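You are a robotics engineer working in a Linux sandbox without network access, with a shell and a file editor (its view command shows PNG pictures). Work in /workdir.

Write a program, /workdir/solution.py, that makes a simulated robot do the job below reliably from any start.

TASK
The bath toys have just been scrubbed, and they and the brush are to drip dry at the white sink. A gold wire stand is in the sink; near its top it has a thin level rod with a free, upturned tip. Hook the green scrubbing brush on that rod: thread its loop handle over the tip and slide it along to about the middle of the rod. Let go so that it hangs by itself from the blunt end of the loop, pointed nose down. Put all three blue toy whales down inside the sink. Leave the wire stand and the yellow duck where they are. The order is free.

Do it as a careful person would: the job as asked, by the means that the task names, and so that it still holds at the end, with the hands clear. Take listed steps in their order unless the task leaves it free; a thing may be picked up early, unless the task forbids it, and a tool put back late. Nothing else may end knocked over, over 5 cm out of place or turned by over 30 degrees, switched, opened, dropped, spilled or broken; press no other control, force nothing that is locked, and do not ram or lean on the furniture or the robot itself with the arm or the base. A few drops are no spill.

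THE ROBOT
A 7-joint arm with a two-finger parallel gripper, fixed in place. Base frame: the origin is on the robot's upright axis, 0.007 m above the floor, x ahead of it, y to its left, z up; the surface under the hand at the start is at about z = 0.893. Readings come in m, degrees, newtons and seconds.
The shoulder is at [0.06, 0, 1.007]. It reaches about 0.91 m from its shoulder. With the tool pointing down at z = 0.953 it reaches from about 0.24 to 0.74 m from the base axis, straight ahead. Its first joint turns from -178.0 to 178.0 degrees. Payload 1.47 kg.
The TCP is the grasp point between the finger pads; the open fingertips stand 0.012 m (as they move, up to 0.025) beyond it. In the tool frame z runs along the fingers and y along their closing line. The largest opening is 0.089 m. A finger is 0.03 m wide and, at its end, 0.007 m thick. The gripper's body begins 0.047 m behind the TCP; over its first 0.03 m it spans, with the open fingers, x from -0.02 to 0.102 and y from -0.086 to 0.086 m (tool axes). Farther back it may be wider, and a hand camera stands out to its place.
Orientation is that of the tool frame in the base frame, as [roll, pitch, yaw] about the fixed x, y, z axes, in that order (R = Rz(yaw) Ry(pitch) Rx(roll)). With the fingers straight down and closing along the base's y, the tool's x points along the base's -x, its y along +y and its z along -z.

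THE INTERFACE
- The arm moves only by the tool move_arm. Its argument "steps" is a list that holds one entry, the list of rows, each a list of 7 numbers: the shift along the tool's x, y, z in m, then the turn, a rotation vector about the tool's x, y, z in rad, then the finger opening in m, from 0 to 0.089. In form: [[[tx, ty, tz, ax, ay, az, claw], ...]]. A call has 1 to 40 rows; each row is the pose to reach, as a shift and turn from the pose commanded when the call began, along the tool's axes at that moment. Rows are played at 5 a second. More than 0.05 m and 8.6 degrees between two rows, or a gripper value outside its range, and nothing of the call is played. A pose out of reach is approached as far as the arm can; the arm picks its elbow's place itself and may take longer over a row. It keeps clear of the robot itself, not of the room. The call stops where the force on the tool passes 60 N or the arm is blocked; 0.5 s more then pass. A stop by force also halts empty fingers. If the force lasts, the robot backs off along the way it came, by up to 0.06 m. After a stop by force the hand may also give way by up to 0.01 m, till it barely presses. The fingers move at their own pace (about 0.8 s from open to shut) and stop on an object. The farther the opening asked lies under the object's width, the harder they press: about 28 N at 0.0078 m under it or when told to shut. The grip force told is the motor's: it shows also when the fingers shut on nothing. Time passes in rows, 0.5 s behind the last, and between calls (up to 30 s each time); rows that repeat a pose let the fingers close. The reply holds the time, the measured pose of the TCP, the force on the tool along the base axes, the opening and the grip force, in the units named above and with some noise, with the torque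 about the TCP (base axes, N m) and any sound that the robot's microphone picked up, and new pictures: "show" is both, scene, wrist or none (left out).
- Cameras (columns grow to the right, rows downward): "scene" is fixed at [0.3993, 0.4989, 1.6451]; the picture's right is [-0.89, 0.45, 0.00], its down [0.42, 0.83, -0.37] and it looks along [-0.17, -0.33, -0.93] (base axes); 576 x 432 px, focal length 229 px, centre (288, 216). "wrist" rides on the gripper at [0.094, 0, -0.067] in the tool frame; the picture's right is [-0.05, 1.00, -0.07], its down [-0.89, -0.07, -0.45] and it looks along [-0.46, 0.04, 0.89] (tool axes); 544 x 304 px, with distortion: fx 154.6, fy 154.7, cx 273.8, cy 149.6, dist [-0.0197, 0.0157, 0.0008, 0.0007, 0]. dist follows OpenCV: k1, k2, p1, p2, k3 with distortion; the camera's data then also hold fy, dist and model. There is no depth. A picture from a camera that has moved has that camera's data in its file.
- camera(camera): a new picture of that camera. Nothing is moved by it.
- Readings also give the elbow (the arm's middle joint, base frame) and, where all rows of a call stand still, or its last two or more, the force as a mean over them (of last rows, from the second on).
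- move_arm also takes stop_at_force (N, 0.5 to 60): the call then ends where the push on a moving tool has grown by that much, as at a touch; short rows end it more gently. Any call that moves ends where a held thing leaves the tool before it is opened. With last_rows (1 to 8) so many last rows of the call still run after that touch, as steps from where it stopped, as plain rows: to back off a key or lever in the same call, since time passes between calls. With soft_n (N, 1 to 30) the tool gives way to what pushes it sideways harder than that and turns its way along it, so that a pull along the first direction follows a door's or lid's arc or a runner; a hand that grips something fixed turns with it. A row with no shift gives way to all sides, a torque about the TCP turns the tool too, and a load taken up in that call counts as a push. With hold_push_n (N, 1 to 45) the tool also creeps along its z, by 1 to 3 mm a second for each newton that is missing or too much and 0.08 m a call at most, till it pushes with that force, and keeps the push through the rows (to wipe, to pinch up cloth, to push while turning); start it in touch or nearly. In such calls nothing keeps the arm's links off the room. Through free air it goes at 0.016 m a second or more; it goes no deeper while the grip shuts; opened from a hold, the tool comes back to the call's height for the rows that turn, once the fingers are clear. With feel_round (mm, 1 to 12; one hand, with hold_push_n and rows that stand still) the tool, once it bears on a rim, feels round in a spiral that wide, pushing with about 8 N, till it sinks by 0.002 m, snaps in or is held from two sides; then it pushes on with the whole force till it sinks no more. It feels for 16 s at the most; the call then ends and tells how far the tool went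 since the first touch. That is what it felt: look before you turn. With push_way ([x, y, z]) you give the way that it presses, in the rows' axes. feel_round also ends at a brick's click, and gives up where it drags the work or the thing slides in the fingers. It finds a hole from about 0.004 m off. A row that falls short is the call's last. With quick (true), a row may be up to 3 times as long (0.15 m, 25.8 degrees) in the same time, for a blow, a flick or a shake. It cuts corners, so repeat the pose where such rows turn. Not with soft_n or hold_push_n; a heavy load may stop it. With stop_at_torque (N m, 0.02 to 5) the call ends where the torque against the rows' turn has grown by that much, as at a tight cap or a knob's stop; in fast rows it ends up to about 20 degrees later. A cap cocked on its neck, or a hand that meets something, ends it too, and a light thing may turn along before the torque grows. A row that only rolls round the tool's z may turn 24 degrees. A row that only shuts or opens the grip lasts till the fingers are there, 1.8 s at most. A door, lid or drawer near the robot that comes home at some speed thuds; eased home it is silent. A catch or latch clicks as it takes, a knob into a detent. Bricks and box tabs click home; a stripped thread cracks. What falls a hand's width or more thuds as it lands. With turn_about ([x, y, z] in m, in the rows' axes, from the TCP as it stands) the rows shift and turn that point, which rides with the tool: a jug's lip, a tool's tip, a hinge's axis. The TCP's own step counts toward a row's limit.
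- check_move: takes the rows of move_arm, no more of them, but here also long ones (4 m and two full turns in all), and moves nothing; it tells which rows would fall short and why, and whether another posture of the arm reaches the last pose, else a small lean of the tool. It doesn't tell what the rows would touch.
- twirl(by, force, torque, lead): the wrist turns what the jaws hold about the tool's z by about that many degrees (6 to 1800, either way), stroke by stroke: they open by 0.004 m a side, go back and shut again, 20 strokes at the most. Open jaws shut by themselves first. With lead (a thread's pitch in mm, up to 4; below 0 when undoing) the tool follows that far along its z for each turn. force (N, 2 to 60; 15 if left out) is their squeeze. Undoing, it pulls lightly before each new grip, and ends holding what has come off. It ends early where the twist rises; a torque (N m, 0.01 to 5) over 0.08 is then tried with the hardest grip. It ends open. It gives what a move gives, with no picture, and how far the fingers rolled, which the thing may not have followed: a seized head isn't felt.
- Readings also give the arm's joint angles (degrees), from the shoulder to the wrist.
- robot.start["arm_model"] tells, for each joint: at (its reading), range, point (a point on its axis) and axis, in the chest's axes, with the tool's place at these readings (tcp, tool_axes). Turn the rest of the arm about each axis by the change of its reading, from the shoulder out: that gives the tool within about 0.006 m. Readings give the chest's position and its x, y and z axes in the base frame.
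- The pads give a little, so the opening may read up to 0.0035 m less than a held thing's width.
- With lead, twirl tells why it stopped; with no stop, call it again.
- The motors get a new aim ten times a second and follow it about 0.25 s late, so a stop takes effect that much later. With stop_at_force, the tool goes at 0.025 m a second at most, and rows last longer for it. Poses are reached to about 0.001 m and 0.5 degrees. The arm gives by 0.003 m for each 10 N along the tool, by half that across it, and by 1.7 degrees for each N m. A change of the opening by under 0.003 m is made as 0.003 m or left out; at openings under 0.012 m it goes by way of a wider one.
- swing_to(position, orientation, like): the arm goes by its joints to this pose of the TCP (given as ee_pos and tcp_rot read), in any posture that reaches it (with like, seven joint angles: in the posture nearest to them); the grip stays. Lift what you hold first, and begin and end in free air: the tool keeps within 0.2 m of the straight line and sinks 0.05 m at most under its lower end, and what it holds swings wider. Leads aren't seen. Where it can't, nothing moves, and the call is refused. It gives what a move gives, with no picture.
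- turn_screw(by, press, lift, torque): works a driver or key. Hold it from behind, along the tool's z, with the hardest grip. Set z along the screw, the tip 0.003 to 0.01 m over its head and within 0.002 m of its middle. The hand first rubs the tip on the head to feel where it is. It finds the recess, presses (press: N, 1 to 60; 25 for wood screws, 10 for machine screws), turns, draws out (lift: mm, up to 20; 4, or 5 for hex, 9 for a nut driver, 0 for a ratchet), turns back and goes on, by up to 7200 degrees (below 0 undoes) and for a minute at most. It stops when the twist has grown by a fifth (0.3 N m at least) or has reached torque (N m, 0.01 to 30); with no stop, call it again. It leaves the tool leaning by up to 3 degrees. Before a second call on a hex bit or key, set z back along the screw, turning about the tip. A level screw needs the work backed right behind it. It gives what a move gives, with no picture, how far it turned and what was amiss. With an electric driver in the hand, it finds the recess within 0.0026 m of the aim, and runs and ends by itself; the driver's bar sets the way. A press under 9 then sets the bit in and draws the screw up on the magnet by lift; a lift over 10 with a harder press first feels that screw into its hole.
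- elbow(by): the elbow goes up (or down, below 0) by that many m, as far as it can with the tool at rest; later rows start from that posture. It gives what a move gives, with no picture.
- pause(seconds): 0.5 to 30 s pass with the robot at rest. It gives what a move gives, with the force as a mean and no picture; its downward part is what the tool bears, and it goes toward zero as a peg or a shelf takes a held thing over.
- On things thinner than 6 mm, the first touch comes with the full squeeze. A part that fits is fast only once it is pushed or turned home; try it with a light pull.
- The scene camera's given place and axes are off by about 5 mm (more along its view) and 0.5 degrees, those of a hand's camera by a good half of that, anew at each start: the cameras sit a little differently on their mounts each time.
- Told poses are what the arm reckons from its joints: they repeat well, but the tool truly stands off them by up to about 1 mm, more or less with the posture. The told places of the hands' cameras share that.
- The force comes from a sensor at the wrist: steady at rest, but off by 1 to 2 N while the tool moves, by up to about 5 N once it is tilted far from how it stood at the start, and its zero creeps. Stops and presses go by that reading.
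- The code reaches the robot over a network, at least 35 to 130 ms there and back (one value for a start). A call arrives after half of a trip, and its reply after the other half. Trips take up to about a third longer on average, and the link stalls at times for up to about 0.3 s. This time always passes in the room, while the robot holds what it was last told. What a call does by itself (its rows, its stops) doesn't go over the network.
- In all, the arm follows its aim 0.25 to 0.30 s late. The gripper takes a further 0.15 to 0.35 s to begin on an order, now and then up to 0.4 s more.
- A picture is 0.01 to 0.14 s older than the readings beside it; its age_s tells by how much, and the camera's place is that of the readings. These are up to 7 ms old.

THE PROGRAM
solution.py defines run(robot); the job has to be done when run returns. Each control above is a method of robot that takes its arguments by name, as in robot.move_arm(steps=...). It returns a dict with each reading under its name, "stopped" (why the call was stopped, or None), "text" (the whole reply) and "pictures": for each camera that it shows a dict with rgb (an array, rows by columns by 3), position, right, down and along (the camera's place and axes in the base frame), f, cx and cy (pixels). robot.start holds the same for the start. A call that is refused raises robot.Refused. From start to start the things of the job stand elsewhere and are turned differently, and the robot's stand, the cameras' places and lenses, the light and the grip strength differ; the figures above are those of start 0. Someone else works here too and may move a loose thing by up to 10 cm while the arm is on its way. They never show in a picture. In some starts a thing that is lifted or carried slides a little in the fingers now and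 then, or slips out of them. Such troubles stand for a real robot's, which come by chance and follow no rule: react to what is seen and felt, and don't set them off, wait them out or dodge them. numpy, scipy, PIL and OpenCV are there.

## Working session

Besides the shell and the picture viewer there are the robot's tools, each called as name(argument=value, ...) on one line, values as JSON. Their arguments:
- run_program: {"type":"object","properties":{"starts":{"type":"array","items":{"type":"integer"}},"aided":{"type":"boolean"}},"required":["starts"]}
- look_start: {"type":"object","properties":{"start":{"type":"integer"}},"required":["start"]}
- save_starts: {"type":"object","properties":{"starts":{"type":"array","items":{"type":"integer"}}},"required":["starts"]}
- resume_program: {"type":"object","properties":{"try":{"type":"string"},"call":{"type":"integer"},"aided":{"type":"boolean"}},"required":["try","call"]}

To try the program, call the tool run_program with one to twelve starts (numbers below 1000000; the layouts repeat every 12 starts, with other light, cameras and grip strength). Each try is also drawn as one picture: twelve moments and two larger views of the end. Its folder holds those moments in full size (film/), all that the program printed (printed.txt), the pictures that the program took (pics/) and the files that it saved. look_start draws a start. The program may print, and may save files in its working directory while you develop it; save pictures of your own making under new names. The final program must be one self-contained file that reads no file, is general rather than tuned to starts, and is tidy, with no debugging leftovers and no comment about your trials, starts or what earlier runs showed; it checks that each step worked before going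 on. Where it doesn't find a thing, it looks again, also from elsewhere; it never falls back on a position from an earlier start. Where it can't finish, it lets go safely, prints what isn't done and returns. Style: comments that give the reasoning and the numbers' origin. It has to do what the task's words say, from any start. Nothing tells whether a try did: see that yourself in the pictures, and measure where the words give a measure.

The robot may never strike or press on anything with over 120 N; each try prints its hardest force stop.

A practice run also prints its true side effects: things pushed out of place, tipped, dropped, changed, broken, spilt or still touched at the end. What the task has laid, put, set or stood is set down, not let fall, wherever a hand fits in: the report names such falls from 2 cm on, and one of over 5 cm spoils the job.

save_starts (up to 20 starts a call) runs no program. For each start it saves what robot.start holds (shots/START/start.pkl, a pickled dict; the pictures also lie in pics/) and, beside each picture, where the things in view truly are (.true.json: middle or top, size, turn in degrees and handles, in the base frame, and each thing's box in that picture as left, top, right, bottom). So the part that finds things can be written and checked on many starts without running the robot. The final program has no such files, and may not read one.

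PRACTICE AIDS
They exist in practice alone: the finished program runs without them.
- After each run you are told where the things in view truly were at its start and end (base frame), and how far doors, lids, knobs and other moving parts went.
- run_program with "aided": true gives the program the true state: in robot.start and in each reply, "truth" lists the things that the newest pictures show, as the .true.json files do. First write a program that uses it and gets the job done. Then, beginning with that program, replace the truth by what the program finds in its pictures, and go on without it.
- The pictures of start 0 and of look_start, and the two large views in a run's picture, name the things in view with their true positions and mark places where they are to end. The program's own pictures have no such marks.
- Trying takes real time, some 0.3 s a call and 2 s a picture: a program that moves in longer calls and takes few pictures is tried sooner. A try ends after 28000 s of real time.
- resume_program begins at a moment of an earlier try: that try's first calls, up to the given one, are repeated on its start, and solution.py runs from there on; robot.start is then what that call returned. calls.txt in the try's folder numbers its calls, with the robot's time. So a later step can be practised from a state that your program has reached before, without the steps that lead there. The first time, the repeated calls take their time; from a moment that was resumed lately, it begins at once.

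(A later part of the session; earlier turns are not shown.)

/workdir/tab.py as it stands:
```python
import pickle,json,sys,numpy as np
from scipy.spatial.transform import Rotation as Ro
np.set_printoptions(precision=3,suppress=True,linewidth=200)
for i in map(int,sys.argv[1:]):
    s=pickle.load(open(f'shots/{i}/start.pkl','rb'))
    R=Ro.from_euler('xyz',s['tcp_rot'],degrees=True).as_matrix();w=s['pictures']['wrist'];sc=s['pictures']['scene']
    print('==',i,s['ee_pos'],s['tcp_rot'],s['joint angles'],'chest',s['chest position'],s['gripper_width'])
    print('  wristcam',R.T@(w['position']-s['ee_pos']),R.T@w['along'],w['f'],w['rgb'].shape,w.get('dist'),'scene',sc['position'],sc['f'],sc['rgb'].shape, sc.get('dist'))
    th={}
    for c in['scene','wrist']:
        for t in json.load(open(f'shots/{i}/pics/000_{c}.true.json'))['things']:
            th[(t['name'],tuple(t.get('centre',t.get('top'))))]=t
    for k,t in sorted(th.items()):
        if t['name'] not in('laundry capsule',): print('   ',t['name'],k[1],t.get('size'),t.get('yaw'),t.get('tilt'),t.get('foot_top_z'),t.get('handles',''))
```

save_starts(starts=[12,13,14,15,16,17,18,19,20,21,22,23,24,28,31,34])

```text
shots/12: start.pkl, pics/000_scene.true.json, pics/000_wrist.true.json
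shots/13: start.pkl, pics/000_scene.true.json, pics/000_wrist.true.json
shots/14: start.pkl, pics/000_scene.true.json, pics/000_wrist.true.json
shots/15: start.pkl, pics/000_scene.true.json, pics/000_wrist.true.json
shots/16: start.pkl, pics/000_scene.true.json, pics/000_wrist.true.json
shots/17: start.pkl, pics/000_scene.true.json, pics/000_wrist.true.json
shots/18: start.pkl, pics/000_scene.true.json, pics/000_wrist.true.json
shots/19: start.pkl, pics/000_scene.true.json, pics/000_wrist.true.json
shots/20: start.pkl, pics/000_scene.true.json, pics/000_wrist.true.json
shots/21: start.pkl, pics/000_scene.true.json, pics/000_wrist.true.json
shots/22: start.pkl, pics/000_scene.true.json, pics/000_wrist.true.json
shots/23: start.pkl, pics/000_scene.true.json, pics/000_wrist.true.json
shots/24: start.pkl, pics/000_scene.true.json, pics/000_wrist.true.json
shots/28: start.pkl, pics/000_scene.true.json, pics/000_wrist.true.json
shots/31: start.pkl, pics/000_scene.true.json, pics/000_wrist.true.json
shots/34: start.pkl, pics/000_scene.true.json, pics/000_wrist.true.json
```

```bash
cd /workdir; python3 tab.py 12 24 16 28 19 31 22 34 | cut -c1-170
```

```text
== 12 [0.3023, 0.1069, 1.1904] [-180.0, 0.0, -180.0] [74.9, -42.3, -25.6, 109.4, -17.9, 109.1, -130.6] chest [-0.0001, 0.0001, 1.0071] 0.0887
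  wristcam [ 0.093  0.005 -0.067] [-0.456  0.024  0.89 ] 164.1 (304, 544, 3) [-0.005  0.006  0.001  0.001  0.   ] scene [0.399 0.499 1.645] 254.5 (432, 576, 3) None
    roll stand arm (0.518, -0.125, 1.078) [0.008, 0.11] -86.0 None None 
    scrubbing brush (0.359, 0.14, 0.935) [0.163, 0.063, 0.084] 82.0 0 [0.893, 0.977] [[0.358, 0.13, 0.968]]
    shower gel bottle (0.274, 0.329, 0.985) [0.06, 0.041, 0.183] 128.0 0 [0.893, 1.076] 
    shower gel bottle flip lid (0.274, 0.329, 1.08) None None None None [[0.289, 0.341, 1.08]]
    toy whale (0.351, 0.616, 0.918) [0.044, 0.072, 0.049] -67.0 0 [0.893, 0.942] 
    toy whale (0.527, 0.497, 0.918) [0.047, 0.075, 0.049] -70.0 0 [0.893, 0.942] 
    toy whale (0.548, 0.222, 0.918) [0.049, 0.078, 0.049] 127.0 0 [0.893, 0.942] 
    utility sink (0.653, -0.251, 0.423) [0.56, 0.613, 0.86] -83.0 0 [-0.007, 0.853] 
== 24 [0.4244, -0.184, 1.2077] [179.9, 0.0, -179.9] [-47.5, -7.7, 18.0, 84.7, 2.6, 102.7, 150.9] chest [-0.0001, 0.0001, 1.0071] 0.0888
  wristcam [ 0.088 -0.001 -0.065] [-0.577 -0.021  0.817] 160.4 (304, 544, 3) [-0.028  0.01  -0.     0.     0.   ] scene [0.221 0.499 1.645] 201.7 (432, 576, 3) None
    roll stand arm (0.518, -0.125, 1.078) [0.008, 0.11] -86.0 None None 
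    scrubbing brush (0.359, 0.14, 0.935) [0.163, 0.063, 0.084] 82.0 0 [0.893, 0.977] [[0.358, 0.13, 0.968]]
    tap spout (0.815, -0.232, 1.123) None None None None [[0.703, -0.245, 1.087]]
    toy whale (0.351, 0.616, 0.918) [0.044, 0.072, 0.049] -67.0 0 [0.893, 0.942] 
    toy whale (0.527, 0.497, 0.918) [0.047, 0.075, 0.049] -70.0 0 [0.893, 0.942] 
    toy whale (0.548, 0.222, 0.918) [0.049, 0.078, 0.049] 127.0 0 [0.893, 0.942] 
    utility sink (0.653, -0.251, 0.423) [0.56, 0.613, 0.86] -83.0 0 [-0.007, 0.853] 
== 16 [0.302, 0.1069, 1.2441] [-180.0, 0.0, 180.0] [65.0, -33.5, -21.1, 96.3, -12.6, 114.8, -138.2] chest [-0.0, -0.0001, 1.0069] 0.0888
  wristcam [ 0.087 -0.003 -0.066] [-0.587  0.011  0.81 ] 162.3 (304, 544, 3) [-0.018  0.015  0.003 -0.002  0.   ] scene [ 0.051 -0.648  1.647] 212.3 (432, 576, 3) None
    roll stand arm (0.351, -0.458, 1.08) [0.008, 0.11] -118.0 None None 
    scrubbing brush (0.621, -0.04, 0.937) [0.163, 0.063, 0.084] -49.0 0 [0.895, 0.979] [[0.615, -0.033, 0.97]]
    toy whale (0.573, 0.142, 0.92) [0.044, 0.072, 0.049] -107.0 0 [0.895, 0.944] 
    toy whale (0.776, 0.087, 0.92) [0.047, 0.075, 0.049] 7.0 0 [0.895, 0.944] 
    toy whale (0.842, -0.095, 0.92) [0.049, 0.078, 0.049] 53.0 0 [0.895, 0.944] 
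    utility sink (0.365, -0.639, 0.425) [0.56, 0.613, 0.86] -129.0 0 [-0.005, 0.855] 
== 28 [0.3916, -0.0131, 1.1773] [180.0, 0.0, 179.9] [-86.1, -47.4, 43.0, 102.4, 32.9, 112.4, 140.0] chest [0.0, -0.0001, 1.0072] 0.0887
  wristcam [ 0.09   0.004 -0.063] [-0.577 -0.043  0.816] 195.3 (304, 544, 3) [-0.062  0.011 -0.001 -0.002  0.   ] scene [0.221 0.498 1.648] 234.4 (432, 576, 3) None
    roll stand arm (0.351, -0.458, 1.08) [0.008, 0.11] -118.0 None None 
    scrubbing brush (0.621, -0.04, 0.937) [0.163, 0.063, 0.084] -49.0 0 [0.895, 0.979] [[0.615, -0.033, 0.97]]
    sun lotion bottle (0.512, -0.299, 0.982) [0.068, 0.046, 0.173] -28.0 0 [0.895, 1.068] 
    sun lotion bottle flip lid (0.512, -0.299, 1.072) None None None None [[0.502, -0.317, 1.072]]
    toy whale (0.573, 0.142, 0.92) [0.044, 0.072, 0.049] -107.0 0 [0.895, 0.944] 
    toy whale (0.776, 0.087, 0.92) [0.047, 0.075, 0.049] 7.0 0 [0.895, 0.944] 
    toy whale (0.842, -0.095, 0.92) [0.049, 0.078, 0.049] 53.0 0 [0.895, 0.944] 
    utility sink (0.365, -0.639, 0.425) [0.56, 0.613, 0.86] -129.0 0 [-0.005, 0.855] 
== 19 [0.1162, 0.2986, 1.2719] [-180.0, 0.0, 180.0] [77.7, -19.3, 1.0, 83.7, 0.4, 115.6, -101.1] chest [-0.0001, -0.0002, 1.007] 0.0887
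  wristcam [ 0.085 -0.001 -0.067] [-0.517  0.008  0.856] 162.9 (304, 544, 3) [-0.007 -0.003  0.001  0.003  0.   ] scene [0.399 0.649 1.656] 241.5 (432, 576, 3) None
    conditioner bottle (0.077, 0.592, 0.999) [0.06, 0.041, 0.193] -96.0 0 [0.902, 1.095] 
    conditioner bottle flip lid (0.077, 0.592, 1.099) None None None None [[0.058, 0.593, 1.099]]
    roll stand arm (0.505, 0.235, 1.087) [0.008, 0.11] -44.0 None None 
    scrubbing brush (0.299, 0.433, 0.944) [0.163, 0.063, 0.084] -27.0 0 [0.902, 0.986] [[0.291, 0.437, 0.977]]
    toy whale (0.108, 0.726, 0.928) [0.048, 0.077, 0.051] 164.0 0 [0.902, 0.953] 
    toy whale (0.169, 0.843, 0.928) [0.051, 0.081, 0.051] -20.0 0 [0.902, 0.953] 
    toy whale (0.203, 0.645, 0.928) [0.046, 0.074, 0.051] 106.0 0 [0.902, 0.953] 
    utility sink (0.703, 0.21, 0.432) [0.56, 0.613, 0.86] -51.0 0 [0.002, 0.862] 
== 31 [0.3951, 0.2408, 1.2315] [-180.0, -0.1, -179.9] [37.7, -3.9, -1.9, 76.6, -0.1, 107.3, -144.4] chest [0.0001, -0.0, 1.007] 0.0889
  wristcam [ 0.087 -0.004 -0.066] [-0.567  0.061  0.822] 186.7 (304, 544, 3) [-0.    -0.008 -0.001 -0.     0.   ] scene [0.052 0.5   1.656] 234.1 (432, 576, 3) None
    roll stand arm (0.505, 0.235, 1.087) [0.008, 0.11] -44.0 None None 
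    scrubbing brush (0.299, 0.433, 0.944) [0.163, 0.063, 0.084] -27.0 0 [0.902, 0.986] [[0.291, 0.437, 0.977]]
    toy whale (0.108, 0.726, 0.928) [0.048, 0.077, 0.051] 164.0 0 [0.902, 0.953] 
    toy whale (0.169, 0.843, 0.928) [0.051, 0.081, 0.051] -20.0 0 [0.902, 0.953] 
    toy whale (0.203, 0.645, 0.928) [0.046, 0.074, 0.051] 106.0 0 [0.902, 0.953] 
    utility sink (0.703, 0.21, 0.432) [0.56, 0.613, 0.86] -51.0 0 [0.002, 0.862] 
== 22 [0.3788, 0.2227, 1.2486] [179.9, 0.0, -179.9] [35.2, -6.7, -0.3, 76.5, 0.0, 110.1, -145.1] chest [0.0, -0.0001, 1.0071] 0.0888
  wristcam [ 0.088 -0.003 -0.067] [-0.517  0.063  0.854] 186.7 (304, 544, 3) [-0.006 -0.008  0.     0.001  0.   ] scene [ 0.399 -0.648  1.643] 215.4 (432, 576, 3) None
    lid (0.789, 0.217, 1.108) [0.034, 0.034, 0.017] -117.0 0 [1.1, 1.117] 
    roll stand arm (0.467, -0.403, 1.08) [0.008, 0.11] -103.0 None None 
    rubber duck (0.441, 0.406, 0.915) [0.044, 0.034, 0.039] 84.0 0 [0.895, 0.934] 
    scrubbing brush (0.539, -0.026, 0.937) [0.163, 0.063, 0.084] 155.0 0 [0.895, 0.979] [[0.548, -0.029, 0.97]]
    sink sponge (0.592, 0.405, 0.912) None None None None 
    sun lotion bottle (0.468, 0.204, 0.942) [0.036, 0.024, 0.093] -9.0 0 [0.895, 0.988] 
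    sun lotion bottle flip lid (0.468, 0.204, 0.992) None None None None [[0.466, 0.192, 0.992]]
    toilet roll (0.42, 0.522, 0.945) [0.11, 0.11, 0.1] -117.0 0 [0.895, 0.995] 
    toy whale (0.334, 0.102, 0.918) [0.04, 0.065, 0.044] 91.0 0 [0.895, 0.94] 
    toy whale (0.565, 0.318, 0.918) [0.044, 0.071, 0.044] 78.0 0 [0.895, 0.94] 
    toy whale (0.686, 0.355, 0.918) [0.042, 0.068, 0.044] -2.0 0 [0.895, 0.94] 
    utility sink (0.579, -0.549, 0.426) [0.56, 0.613, 0.86] -96.0 0 [-0.004, 0.856] 
== 34 [0.3164, -0.0518, 1.2639] [179.9, 0.0, -179.9] [-41.1, -29.4, 15.5, 91.3, 8.6, 116.9, 156.3] chest [0.0002, 0.0, 1.007] 0.0888
  wristcam [ 0.091  0.002 -0.066] [-0.524 -0.066  0.849] 176.9 (304, 544, 3) [-0.     0.007 -0.002  0.001  0.   ] scene [0.401 0.647 1.484] 222.3 (432, 576, 3) None
    roll stand arm (0.467, -0.403, 1.08) [0.008, 0.11] -103.0 None None 
    scrubbing brush (0.539, -0.026, 0.937) [0.163, 0.063, 0.084] 155.0 0 [0.895, 0.979] [[0.548, -0.029, 0.97]]
    sun lotion bottle (0.468, 0.204, 0.942) [0.036, 0.024, 0.093] -9.0 0 [0.895, 0.988] 
    sun lotion bottle flip lid (0.468, 0.204, 0.992) None None None None [[0.466, 0.192, 0.992]]
    toy whale (0.334, 0.102, 0.918) [0.04, 0.065, 0.044] 91.0 0 [0.895, 0.94] 
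    toy whale (0.565, 0.318, 0.918) [0.044, 0.071, 0.044] 78.0 0 [0.895, 0.94] 
    toy whale (0.686, 0.355, 0.918) [0.042, 0.068, 0.044] -2.0 0 [0.895, 0.94] 
    utility sink (0.579, -0.549, 0.426) [0.56, 0.613, 0.86] -96.0 0 [-0.004, 0.856] 
```

```bash
cd /workdir; mkdir -p dev; cat > dev/base.py <<'E'
import numpy as np, cv2, pickle
from scipy.spatial.transform import Rotation as Ro
np.set_printoptions(precision=4,suppress=True,linewidth=200)
def rot(r): return Ro.from_euler('xyz',r['tcp_rot'],degrees=True).as_matrix()
def Rz(d): return Ro.from_euler('z',d,degrees=True).as_matrix()
def Ry(d): return Ro.from_euler('y',d,degrees=True).as_matrix()
def Rx(d): return Ro.from_euler('x',d,degrees=True).as_matrix()
DOWN=np.diag([-1.,1,-1])
class A:
    def __init__(s,robot):
        s.r=robot; s.last=robot.start; s.w=0.089; s.shots=[]
    @property
    def p(s): return np.array(s.last['ee_pos'])
    @property
    def R(s): return rot(s.last)
    def go(s,p,R=None,w=None,step=0.04,ang=8,**kw):
        R=s.R if R is None else R
        if w is not None: s.w=w
        d=s.R.T@(np.array(p)-s.p); a=Ro.from_matrix(s.R.T@R).as_rotvec()
        n=int(max(1,np.ceil(np.linalg.norm(d)/step),np.ceil(np.degrees(np.linalg.norm(a))/ang)))
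        rows=[[*(d*k/n),*(a*k/n),s.w] for k in range(1,n+1)]
        s.last=s.r.move_arm(steps=[[[float(x) for x in r] for r in rows]],**kw)
        print('go',np.array(p),'err',s.p-p,round(np.degrees(Ro.from_matrix(s.R.T@R).magnitude()),2),s.last['stopped'],s.last['joint angles'],s.last['elbow'],s.last['force'],s.last['gripper_width'],s.last['t'])
        return s.last
    def shot(s,cam='wrist'):
        r=s.r.camera(camera=cam); pic=dict(r['pictures'][cam]); pic['p']=s.p; pic['R']=s.R; pic['truth']=r.get('truth'); pic['q']=s.last['joint angles']
        s.shots.append(pic); return pic
    def save(s): pickle.dump(s.shots,open('shots.pkl','wb'))
E
cat dev/base.py > solution.py; cat >> solution.py <<'E'
def run(robot):
    a=A(robot)
    T={t['name']:t for t in robot.start['truth']}
    b=np.array(T['scrubbing brush']['centre']); yaw=T['scrubbing brush']['yaw']
    rod=np.array(T['roll stand arm']['top'])
    a.go([a.p[0],a.p[1],1.28])
    print(a.last['text']); print(a.last.keys())
    R0=Rz(yaw+90)@DOWN
    a.go([b[0],b[1],1.28],R0); a.shot()
    a.go(b+[0,0,0.15],R0); a.shot()
    a.go(b+[0,0,0.07],R0); a.shot()
    side=R0[:,0]
    a.go(b+side*0.03+[0,0,0.07],R0@Ry(-20)); a.shot()
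    a.go(b+side*0.07+[0,0,0.06],R0@Ry(-40)); a.shot()
    a.go(b+side*0.06+[0,0,0.055],R0@Ry(-55)); a.shot(); a.shot('scene')
    a.go(b+[0,0,0.15],R0)
    a.go(b-side*0.09+[0,0,0.08],R0); a.shot()
    R1=R0@Rz(90)
    a.go(b+[0,0,0.15],R1);a.shot()
    a.go(b+[0,0,0.07],R1);a.shot()
    a.go([b[0],b[1],1.28],DOWN)
    for d in ([0,0.1,0.2],[0,0,0.2],[0.08,0,0.2],[0,-0.15,0.2],[-0.12,-0.1,0.2],[-0.12,0.05,0.2]):
        a.go(rod+d,DOWN); a.shot()
    a.go(rod+[-0.14,0.02,0.1],DOWN@Ry(-30)); a.shot()
    a.go(rod+[-0.13,0.02,0.03],DOWN@Ry(-45)); a.shot(); a.shot('scene')
    a.go(rod+[-0.1,0.15,0.1],DOWN)
    a.go(rod+[0,0.12,0.1],Rz(-80)@DOWN@Ry(-20)); a.shot()
    a.go(rod+[-0.02,0.1,0.03],Rz(-80)@DOWN@Ry(-50)); a.shot(); a.shot('scene')
    print(robot.check_move(steps=[[[0,0,-0.2,0,0,0,0.089],[0,0,1,0,0,0,0.089]]]))
    a.save()
E
```

```text
(no output)
```

run_program(starts=[6], aided=true)

```text
start 6: the program ran to its end; ended at 37 s after 46 calls; force stops 0; side effects: none; picture: runs/003_start6/film.png
truly, at the start (base frame, m): scrubbing brush middle [0.426, 0.064, 0.951], turned -75.0 degrees; roll stand arm top [0.536, -0.178, 1.094], turned -76.0 degrees; toy whale middle [0.564, 0.324, 0.935], turned -116.0 degrees; utility sink middle [0.683, -0.313, 0.439], turned -90.0 degrees; toy whale middle [0.601, 0.21, 0.935], turned -123.0 degrees; toy whale middle [0.6, 0.127, 0.935], turned -177.0 degrees
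truly, at the end (base frame, m): scrubbing brush middle [0.426, 0.064, 0.951], turned -75.0 degrees; roll stand arm top [0.536, -0.178, 1.094], turned -76.0 degrees; toy whale middle [0.564, 0.324, 0.935], turned -116.0 degrees; utility sink middle [0.683, -0.313, 0.439], turned -90.0 degrees; toy whale middle [0.601, 0.21, 0.935], turned -123.0 degrees; toy whale middle [0.6, 0.127, 0.935], turned -177.0 degrees; laundry capsule middle [0.725, 0.149, 0.923], turned 83.0 degrees; laundry capsule middle [0.724, 0.196, 0.923], turned 86.0 degrees; laundry capsule middle [0.767, 0.15, 0.923], turned 95.0 degrees; tap spout middle [0.846, -0.311, 1.139], turned to 0.0 degrees (shut 0.0, open 60.0); laundry capsule middle [0.767, 0.197, 0.923], turned 92.0 degrees
truly, parts that move: tap spout turns from 0 (shut) to 60 (open) degrees: 0 at the start, 0 to 0 on the way, 0 at the end
rr [-0.0004  0.0007 -0.0001] 0.45 None [-103.9, -47.8, 50.5, 90.5, 39.8, 117.6, 136.5] [0.1461, 0.179, 1.229] [-0.1, -0.2, 0.1] 0.0889 33.6
go [ 0.536 -0.058  1.194] err [-0.0296  0.0083 -0.001 ] 24.13 None [-151.2, -83.6, 18.6, 82.0, 87.5, 146.7, 175.4] [0.3179, 0.1229, 1.089] [0.1, 0.4, 0.1] 0.0889 36.0
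go [ 0.516 -0.078  1.124] err [-0.0094  0.0283  0.0652] 40.79 None [-150.9, -84.9, 18.4, 83.3, 87.1, 146.1, 175.3] [0.319, 0.1251, 1.0831] [0.5, 0.1, 0.1] 0.0889 36.8
{'stopped': None, 'text': 'would fall short: row 1, 2 (row 1: joint 7 at its end (1 is at the shoulder); short by 0.196 m and 0.0 degrees; no clear posture reaches the last pose from here)', 'would fall short': 'row 1, 2 (row 1: joint 7 at its end (1 is at the shoulder); short by 0.196 m and 0.0 degrees; no clear posture reaches the last pose from here)', 'truth': [{'name': 'scrubbing brush', 'centre': [0.426, 0.064, 0.951], 'size': [0.163, 0.063, 0.084], 'yaw': -75.0, 'tilt': 0, 'foot_top_z': [0.909, 0.993], 'handles': [[0.424, 0.073, 0.984]]}, {'name': 'roll stand arm', 'top': [0.536, -0.178, 1.094], 'size': [0.008, 0.11], 'yaw': -76.0}, {'name': 'toy whale', 'centre': [0.564, 0.324, 0.935], 'size': [0.046, 0.074, 0.051], 'yaw': -116.0, 'tilt': 0, 'foot_top_z': [0.909, 0.96]}, {'name': 'utility sink', 'centre': [0.683, -0.313, 0.439], 'size': [0.56, 0.613, 0.86], 'yaw': -90.0, 'tilt': 0, 'foot_top_z': [0.009, 0.869]}, {'name': 'toy whale', 'centre': [0.601, 0.21, 0.935], 'size': [0.051, 0.081, 0.051], 'yaw': -123.0, 'tilt': 0, 'foot_top_z': [0.909, 0.96]}, {'name': 'toy whale', 'centre': [0.6, 0.127, 0.935], 'size': [0.048, 0.077, 0.051], 'yaw': -177.0, 'tilt': 0, 'foot_top_z': [0.909, 0.96]}, {'name': 'laundry capsule', 'centre': [0.725, 0.149, 0.923], 'size': [0.042, 0.038, 0.02], 'yaw': 83.0, 'tilt': 12, 'foot_top_z': [0.908, 0.938]}, {'name': 'laundry capsule', 'centre': [0.724, 0.196, 0.923], 'size': [0.042, 0.038, 0.02], 'yaw': 86.0, 'tilt': 12, 'foot_top_z': [0.908, 0.938]}, {'name': 'laundry capsule', 'centre': [0.767, 0.15, 0.923], 'size': [0.042, 0.038, 0.02], 'yaw': 95.0, 'tilt': 12, 'foot_top_z':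 [0.908, 0.938]}, {'name': 'tap spout', 'centre': [0.846, -0.311, 1.139], 'handles': [[0.734, -0.312, 1.103]], 'moves': 'turns', 'axis': [0.0, 0.0, 1.0], 'pivot': [0.924, -0.311, 0.96], 'now': 0.0, 'shut_open': [0.0, 60.0]}, {'name': 'laundry capsule', 'centre': [0.767, 0.197, 0.923], 'size': [0.042, 0.038, 0.02], 'yaw': 92.0, 'tilt': 12, 'foot_top_z': [0.908, 0.938]}], 'pictures': {}}
```

```bash
cd /workdir; ls runs/003_start6 runs/003_start6/*/ | head -80; cut -c1-220 runs/003_start6/printed.txt | head -50; head -5 runs/003_start6/calls.txt
cat > dev/mont.py <<'E'
import cv2,numpy as np,sys
def mont(ims,out,cols=3,scale=1.0,labels=None):
    h=max(i.shape[0] for i in ims); w=max(i.shape[1] for i in ims)
    ts=[]
    for k,i in enumerate(ims):
        t=np.zeros((h,w,3),np.uint8); t[:i.shape[0],:i.shape[1]]=i
        if scale!=1: t=cv2.resize(t,None,fx=scale,fy=scale,interpolation=cv2.INTER_CUBIC if scale>1 else cv2.INTER_AREA)
        cv2.putText(t,str(labels[k] if labels else k),(4,16),0,0.55,(0,0,255),2); ts.append(t)
    while len(ts)%cols: ts.append(np.zeros_like(ts[0]))
    cv2.imwrite(out,np.vstack([np.hstack(ts[i:i+cols]) for i in range(0,len(ts),cols)]))
if __name__=='__main__':
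    fs=sys.argv[4:]
    mont([cv2.imread(f) for f in fs],sys.argv[1],int(sys.argv[2]),float(sys.argv[3]),[f.split('/')[-1][:-4] for f in fs])
E
python3 dev/mont.py v/m.png 3 1 $(ls runs/003_start6/pics/*wrist.png | head -19 | tail -18)
```

```text
runs/003_start6:
calls.txt
film
film.png
pics
printed.txt
shots.pkl
solution.py

runs/003_start6/film/:
00_0s.png
01_6s.png
02_10s.png
03_10s.png
04_16s.png
05_23s.png
06_28s.png
07_32s.png
08_37s.png
09_37s.png
10_37s.png
11_37s.png

runs/003_start6/pics/:
000_scene.json
000_scene.png
000_wrist.json
000_wrist.png
003_wrist.json
003_wrist.png
005_wrist.json
005_wrist.png
008_wrist.json
008_wrist.png
010_wrist.json
010_wrist.png
012_wrist.json
012_wrist.png
014_wrist.json
014_wrist.png
015_scene.json
015_scene.png
018_wrist.json
018_wrist.png
021_wrist.json
021_wrist.png
023_wrist.json
023_wrist.png
026_wrist.json
026_wrist.png
029_wrist.json
029_wrist.png
031_wrist.json
031_wrist.png
033_wrist.json
033_wrist.png
036_wrist.json
036_wrist.png
038_wrist.json
038_wrist.png
040_wrist.json
040_wrist.png
042_wrist.json
042_wrist.png
043_scene.json
043_scene.png
046_wrist.json
046_wrist.png
049_wrist.json
049_wrist.png
050_scene.json
050_scene.png
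go [ 0.346  -0.1837  1.28  ] err [-0.0005 -0.0003  0.0004] 0.1 None [-33.3, -11.8, 0.4, 75.3, 0.1, 116.4, 147.1] [0.0529, 0.005, 1.3052] [0.1, 0.2, -0.1] 0.0889 1.0
t: 1.0
ee_pos: [0.3455, -0.184, 1.2804]
tcp_rot: [-180.0, 0.1, -180.0]
force: [0.1, 0.2, -0.1]
torque: [-0.04, 0.01, 0.0]
gripper_width: 0.0889
finger_force: 0.1
joint angles: [-33.3, -11.8, 0.4, 75.3, 0.1, 116.4, 147.1]
elbow: [0.0529, 0.005, 1.3052]
joints allow a turn about the tool's z of: [30.0, -330.0]
chest position: [0.0, 0.0002, 1.0071]
chest axes: [[1.0, 0.0, 0.0], [0.0, 1.0, 0.0], [0.0, 0.0, 1.0]]
dict_keys(['stopped', 'text', 't', 'ee_pos', 'tcp_rot', 'force', 'torque', 'gripper_width', 'finger_force', 'joint angles', 'elbow', "joints allow a turn about the tool's z of", 'chest position', 'chest axes', 'truth', '
go [0.426 0.064 1.28 ] err [ 0.0006  0.0007 -0.0002] 0.25 None [-18.8, -6.2, 25.1, 68.9, 2.8, 116.5, 172.5] [0.082, 0.016, 1.3029] [0.3, 0.1, -0.3] 0.0889 3.0
go [0.426 0.064 1.101] err [-0.0008 -0.0001  0.0003] 0.14 None [-18.3, -22.4, 22.2, 115.0, 8.3, 86.0, 166.8] [0.0028, 0.0402, 1.2959] [0.2, 0.1, -0.2] 0.0889 4.6
go [0.426 0.064 1.021] err [-0.0009 -0.0001 -0.0006] 0.25 None [-17.8, -22.8, 23.6, 128.5, 9.4, 73.0, 166.4] [0.0009, 0.0409, 1.296] [-0.4, 0.4, 0.4] 0.0889 5.9
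go [0.397  0.0562 1.021 ] err [ 0.0005 -0.0006  0.0004] 0.1 None [-12.5, -45.4, 16.6, 150.1, 20.1, 55.6, 157.6] [-0.106, 0.052, 1.249] [0.1, 0.2, 0.2] 0.0889 7.1
go [0.3584 0.0459 1.011 ] err [-0.0007  0.0003 -0.0005] 0.32 None [-5.1, -74.0, 11.4, 173.4, 28.9, 43.1, 152.2] [-0.205, 0.034, 1.137] [-0.4, -0.1, 0.3] 0.0889 8.5
go [0.368  0.0485 1.006 ] err [-0.003  -0.0016  0.0014] 5.21 None [-0.4, -79.8, 11.6, 181.2, 34.1, 31.9, 150.1] [-0.2191, 0.0119, 1.109] [-0.1, 0.2, 0.7] 0.0889 9.5
go [0.426 0.064 1.101] err [0.001  0.0003 0.0009] 0.3 None [-19.5, -22.2, 23.1, 114.7, 8.8, 86.1, 166.4] [0.0048, 0.0411, 1.2971] [0.1, 0.1, -0.1] 0.0889 11.7
go [0.5129 0.0873 1.031 ] err [-0.0006 -0.0001  0.0001] 0.41 None [-19.6, -3.7, 29.6, 109.8, 1.8, 73.8, 174.5] [0.094, 0.0148, 1.3021] [0.2, -0.1, 0.8] 0.0889 12.8
go [0.426 0.064 1.101] err [ 0.0202  0.0053 -0.0176] 21.2 None [-131.5, -98.0, 25.0, 104.7, 78.0, 154.6, 175.3] [0.2732, 0.2081, 1.0131] [0.3, 0.1, -0.1] 0.0889 15.9
go [0.426 0.064 1.021] err [0.02   0.0054 0.0613] 20.7 None [-132.3, -98.5, 24.3, 104.9, 78.5, 155.5, 175.5] [0.276, 0.205, 1.011] [0.4, 0.0, 0.4] 0.0889 16.8
go [0.426 0.064 1.28 ] err [-0.0005  0.0012 -0.0002] 0.59 None [-130.1, -55.8, 30.9, 60.1, 71.7, 153.1, 138.1] [0.2211, 0.1483, 1.2092] [0.1, 0.3, -0.2] 0.0889 18.8
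go [ 0.536 -0.078  1.294] err [-0.0306  0.0375 -0.0051] 0.46 None [-166.5, -38.7, 64.0, 21.8, 86.0, 145.7, 157.1] [0.2319, -0.007, 1.2501] [0.1, -0.4, 0.4] 0.0889 20.2
go [ 0.536 -0.178  1.294] err [-0.0278  0.1152 -0.0057] 0.68 None [-170.7, -39.3, 61.0, 21.1, 91.1, 145.7, 155.2] [0.2307, -0.0191, 1.2499] [0.1, 0.2, -0.1] 0.0889 22.6
go [ 0.616 -0.178  1.294] err [-0.1078  0.1152 -0.0057] 0.68 None [-170.7, -39.3, 61.0, 21.1, 91.1, 145.7, 155.2] [0.2307, -0.0191, 1.2499] [0.0, 0.2, -0.2] 0.0889 23.4
go [ 0.536 -0.328  1.294] err [-0.0267  0.2374 -0.0078] 1.09 None [-173.8, -40.0, 60.0, 21.8, 92.0, 145.1, 151.6] [0.232, -0.0269, 1.248] [0.1, 0.3, 0.2] 0.0889 25.8
go [ 0.416 -0.278  1.294] err [ 0.023   0.0499 -0.0042] 0.86 None [-175.3, -28.5, 96.0, 37.1, 40.5, 131.5, 131.5] [0.208, -0.04, 1.2621] [0.0, -0.1, 0.2] 0.0889 27.7
go [ 0.416 -0.128  1.294] err [-0.0004  0.0008  0.0005] 0.22 None [-128.7, -26.2, 67.2, 58.8, 30.7, 127.6, 136.1] [0.167, 0.0561, 1.2791] [0.3, 0.7, 0.1] 0.0889 29.1
go [ 0.396 -0.158  1.194] err [-0.0003  0.0007 -0.0004] 0.22 None [-99.9, -51.8, 30.5, 118.9, 53.3, 96.1, 113.5] [0.1211, 0.1952, 1.2239] [-0.3, 0.3, 0.7] 0.0889 30.6
go [ 0.406 -0.158  1.124] err [ 0.0002 -0.0007  0.0001] 0.52 None [-94.5, -60.9, 30.6, 141.8, 70.2, 83.9, 103.8] [0.1051, 0.2311, 1.189] [-0.3, 0.2, 0.7] 0.0889 31.7
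go [ 0.436 -0.028  1.194] err [-0.0004  0.0007 -0.0001] 0.45 None [-103.9, -47.8, 50.5, 90.5, 39.8, 117.6, 136.5] [0.1461, 0.179, 1.229] [-0.1, -0.2, 0.1] 0.0889 33.6
go [ 0.536 -0.058  1.194] err [-0.0296  0.0083 -0.001 ] 24.13 None [-151.2, -83.6, 18.6, 82.0, 87.5, 146.7, 175.4] [0.3179, 0.1229, 1.089] [0.1, 0.4, 0.1] 0.0889 36.0
go [ 0.516 -0.078  1.124] err [-0.0094  0.0283  0.0652] 40.79 None [-150.9, -84.9, 18.4, 83.3, 87.1, 146.1, 175.3] [0.319, 0.1251, 1.0831] [0.5, 0.1, 0.1] 0.0889 36.8
{'stopped': None, 'text': 'would fall short: row 1, 2 (row 1: joint 7 at its end (1 is at the shoulder); short by 0.196 m and 0.0 degrees; no clear posture reaches the last pose from here)', 'would fall short': 'row 1, 2
1 1.0 s move_arm
2 3.0 s move_arm
3 3.0 s camera
4 4.6 s move_arm
5 4.7 s camera
```

View /workdir/v/m.png

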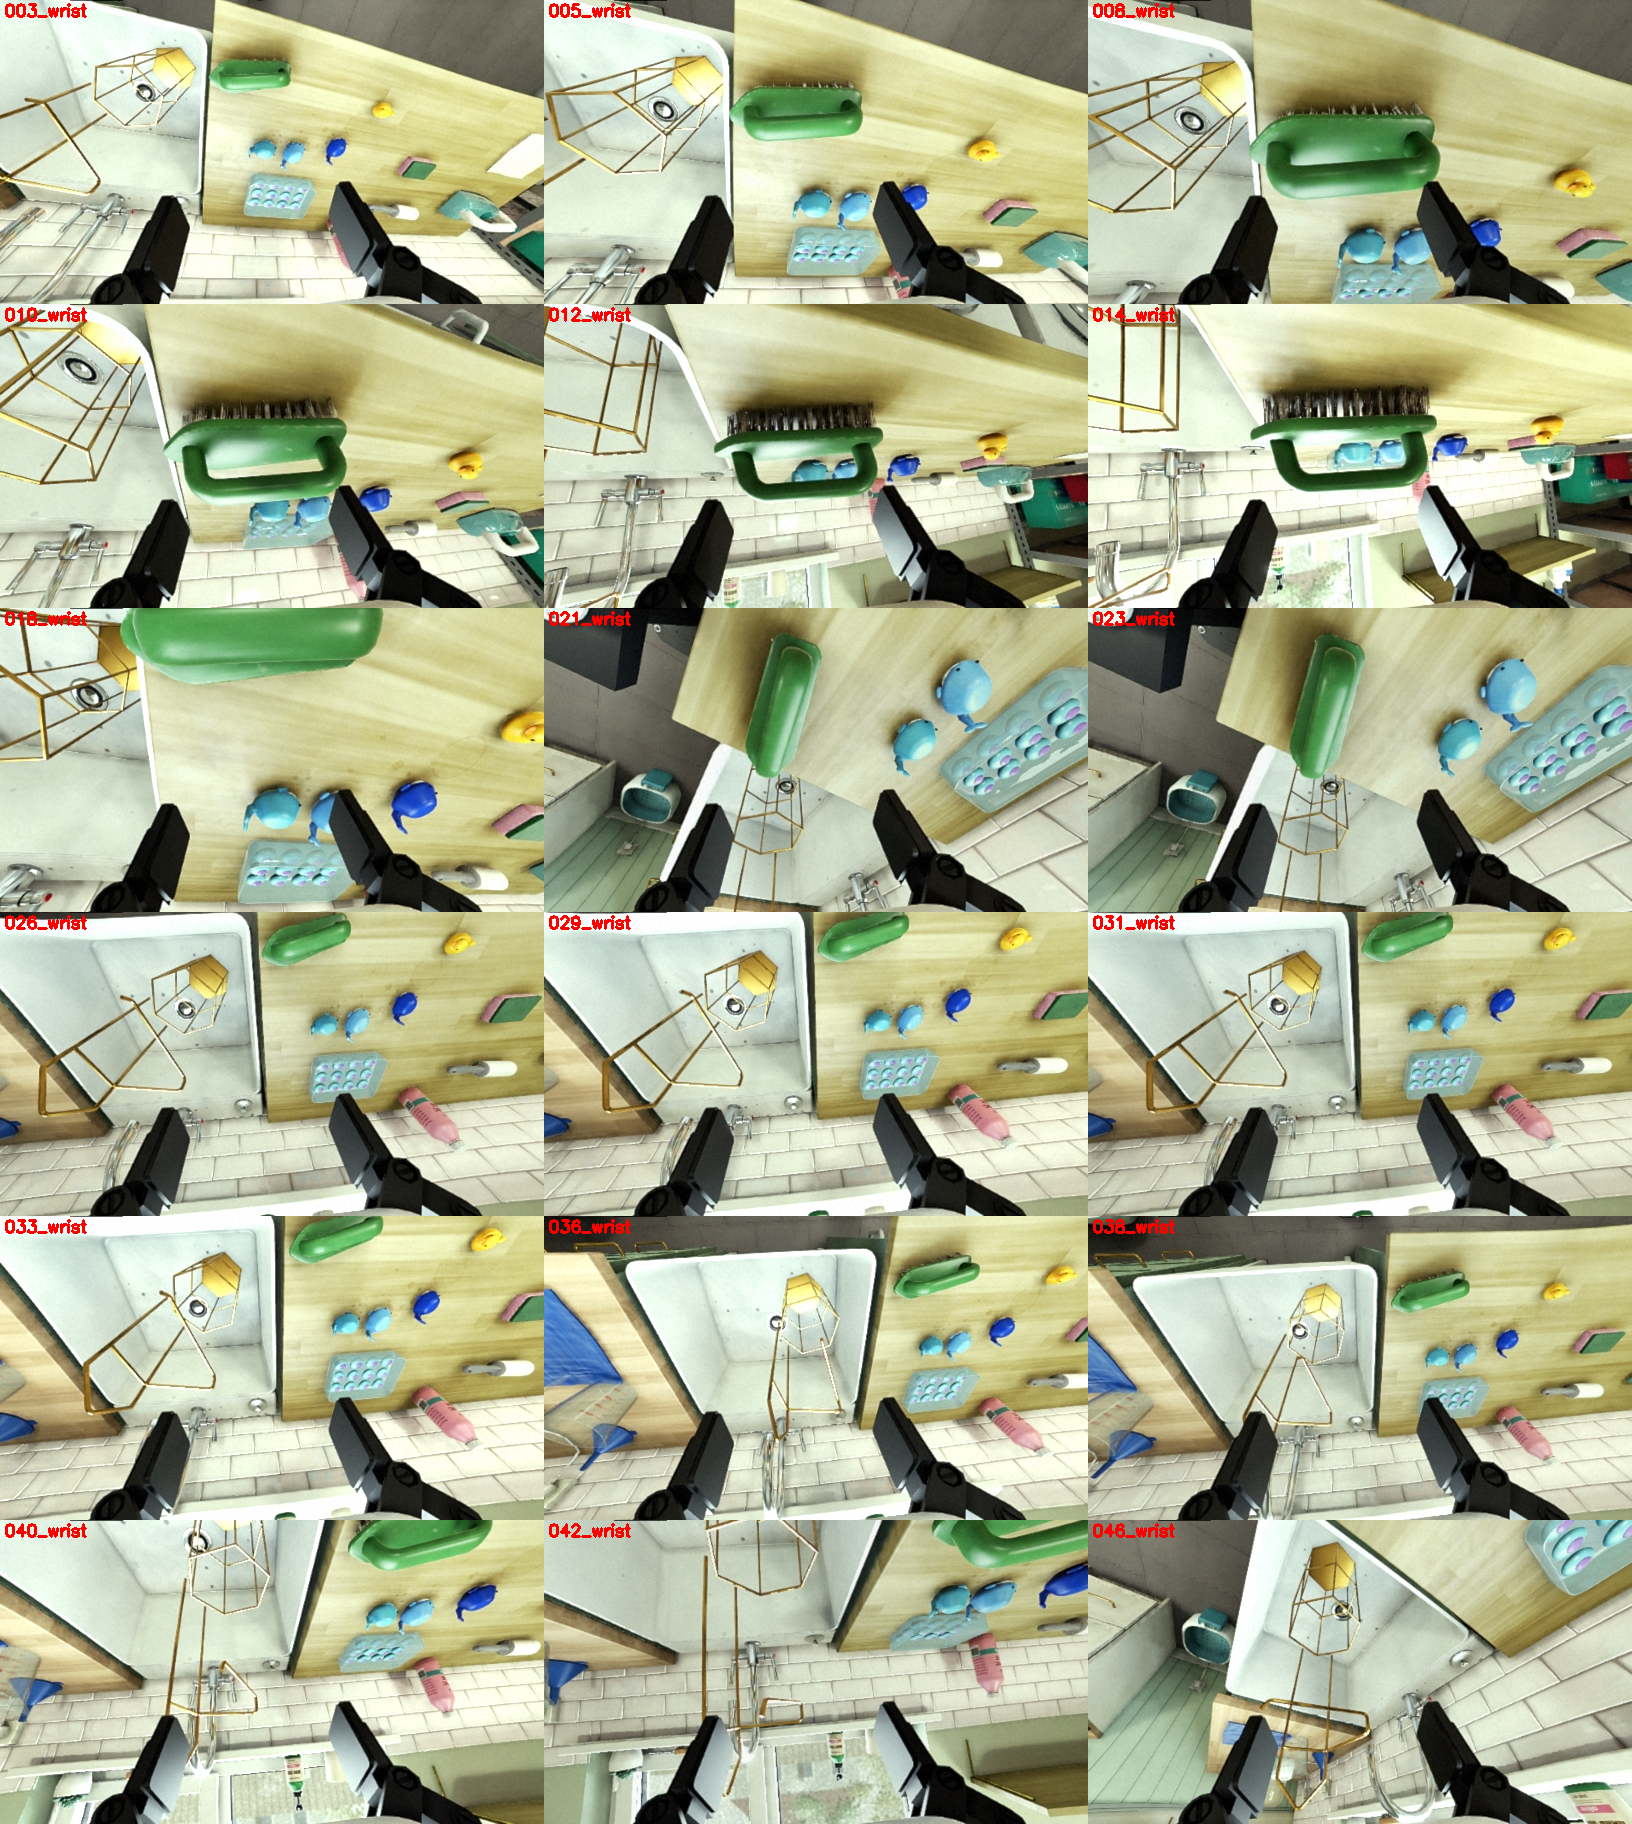

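```bash
cd /workdir; cat > dev/cam.py <<'E'
import numpy as np,cv2,pickle,json
np.set_printoptions(precision=4,suppress=True,linewidth=200)
def K(p): return np.array([[p['f'],0,p['cx']],[0,p.get('fy',p['f']),p['cy']],[0,0,1.]])
def D(p): return np.array(p.get('dist',np.zeros(5)),float)
def axes(p): return np.array([p['right'],p['down'],p['along']])
def proj(p,X):
    c=(np.atleast_2d(X)-p['position'])@axes(p).T
    return cv2.projectPoints(c,np.zeros(3),np.zeros(3),K(p),D(p))[0][:,0]
def ray(p,uv):
    n=cv2.undistortPoints(np.array(uv,float).reshape(-1,1,2),K(p),D(p))[:,0]
    d=np.c_[n,np.ones(len(n))]@axes(p); return d/np.linalg.norm(d,axis=1)[:,None]
def tri(obs):
    A=np.zeros((3,3));b=np.zeros(3)
    for p,uv in obs:
        d=ray(p,uv)[0];M=np.eye(3)-np.outer(d,d);A+=M;b+=M@p['position']
    X=np.linalg.solve(A,b); return X,[np.linalg.norm(proj(p,X)[0]-uv).round(1) for p,uv in obs]
def zoom(p,box,s=4,grid=20):
    x0,y0,x1,y1=box; im=cv2.resize(p['rgb'][y0:y1,x0:x1,::-1],None,fx=s,fy=s,interpolation=cv2.INTER_CUBIC)
    if grid:
      for x in range(-(-x0//grid)*grid,x1,grid):
        X=int((x-x0+.5)*s); cv2.line(im,(X,0),(X,8),(255,0,0),1); cv2.putText(im,str(x),(X-10,20),0,0.35,(255,0,0))
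        for y in range(-(-y0//grid)*grid,y1,grid): cv2.circle(im,(X,int((y-y0+.5)*s)),1,(255,0,0),-1)
      for y in range(-(-y0//grid)*grid,y1,grid):
        Y=int((y-y0+.5)*s); cv2.putText(im,str(y),(0,Y+4),0,0.35,(255,0,0))
    return im
E
python3 -c "
import sys;sys.path.insert(0,'dev')
from cam import *;from mont import mont
S=pickle.load(open('runs/003_start6/shots.pkl','rb'))
for i,s in enumerate(S): print(i,s['rgb'].shape,s['position'])
mont([zoom(S[10],(20,20,250,220),3.5),zoom(S[14],(150,40,380,240),3.5),zoom(S[19],(120,10,350,300),2.5),zoom(S[17],(120,0,350,290),2.5)],'v/m.png',2)
"
```

```text
0 (304, 544, 3) [0.3421 0.0384 1.3425]
1 (304, 544, 3) [0.3406 0.0371 1.1648]
2 (304, 544, 3) [0.341  0.0373 1.0843]
3 (304, 544, 3) [0.2972 0.0247 1.0509]
4 (304, 544, 3) [0.2542 0.0144 1.0016]
5 (304, 544, 3) [0.2639 0.0157 0.9814]
6 (432, 576, 3) [0.2207 0.6477 1.6633]
7 (304, 544, 3) [0.4288 0.061  1.0947]
8 (304, 544, 3) [0.3907 0.138  1.1468]
9 (304, 544, 3) [0.3912 0.1387 1.1459]
10 (304, 544, 3) [ 0.4169 -0.0439  1.3526]
11 (304, 544, 3) [ 0.4193 -0.0662  1.3509]
12 (304, 544, 3) [ 0.4193 -0.0662  1.3509]
13 (304, 544, 3) [ 0.4198 -0.0936  1.3482]
14 (304, 544, 3) [ 0.3498 -0.2311  1.3522]
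15 (304, 544, 3) [ 0.3281 -0.1308  1.3578]
16 (304, 544, 3) [ 0.2873 -0.1619  1.2043]
17 (304, 544, 3) [ 0.299  -0.162   1.1069]
18 (432, 576, 3) [0.2207 0.6477 1.6633]
19 (304, 544, 3) [0.449  0.0348 1.2324]
20 (304, 544, 3) [0.4498 0.0351 1.2269]
21 (432, 576, 3) [0.2207 0.6477 1.6633]
```

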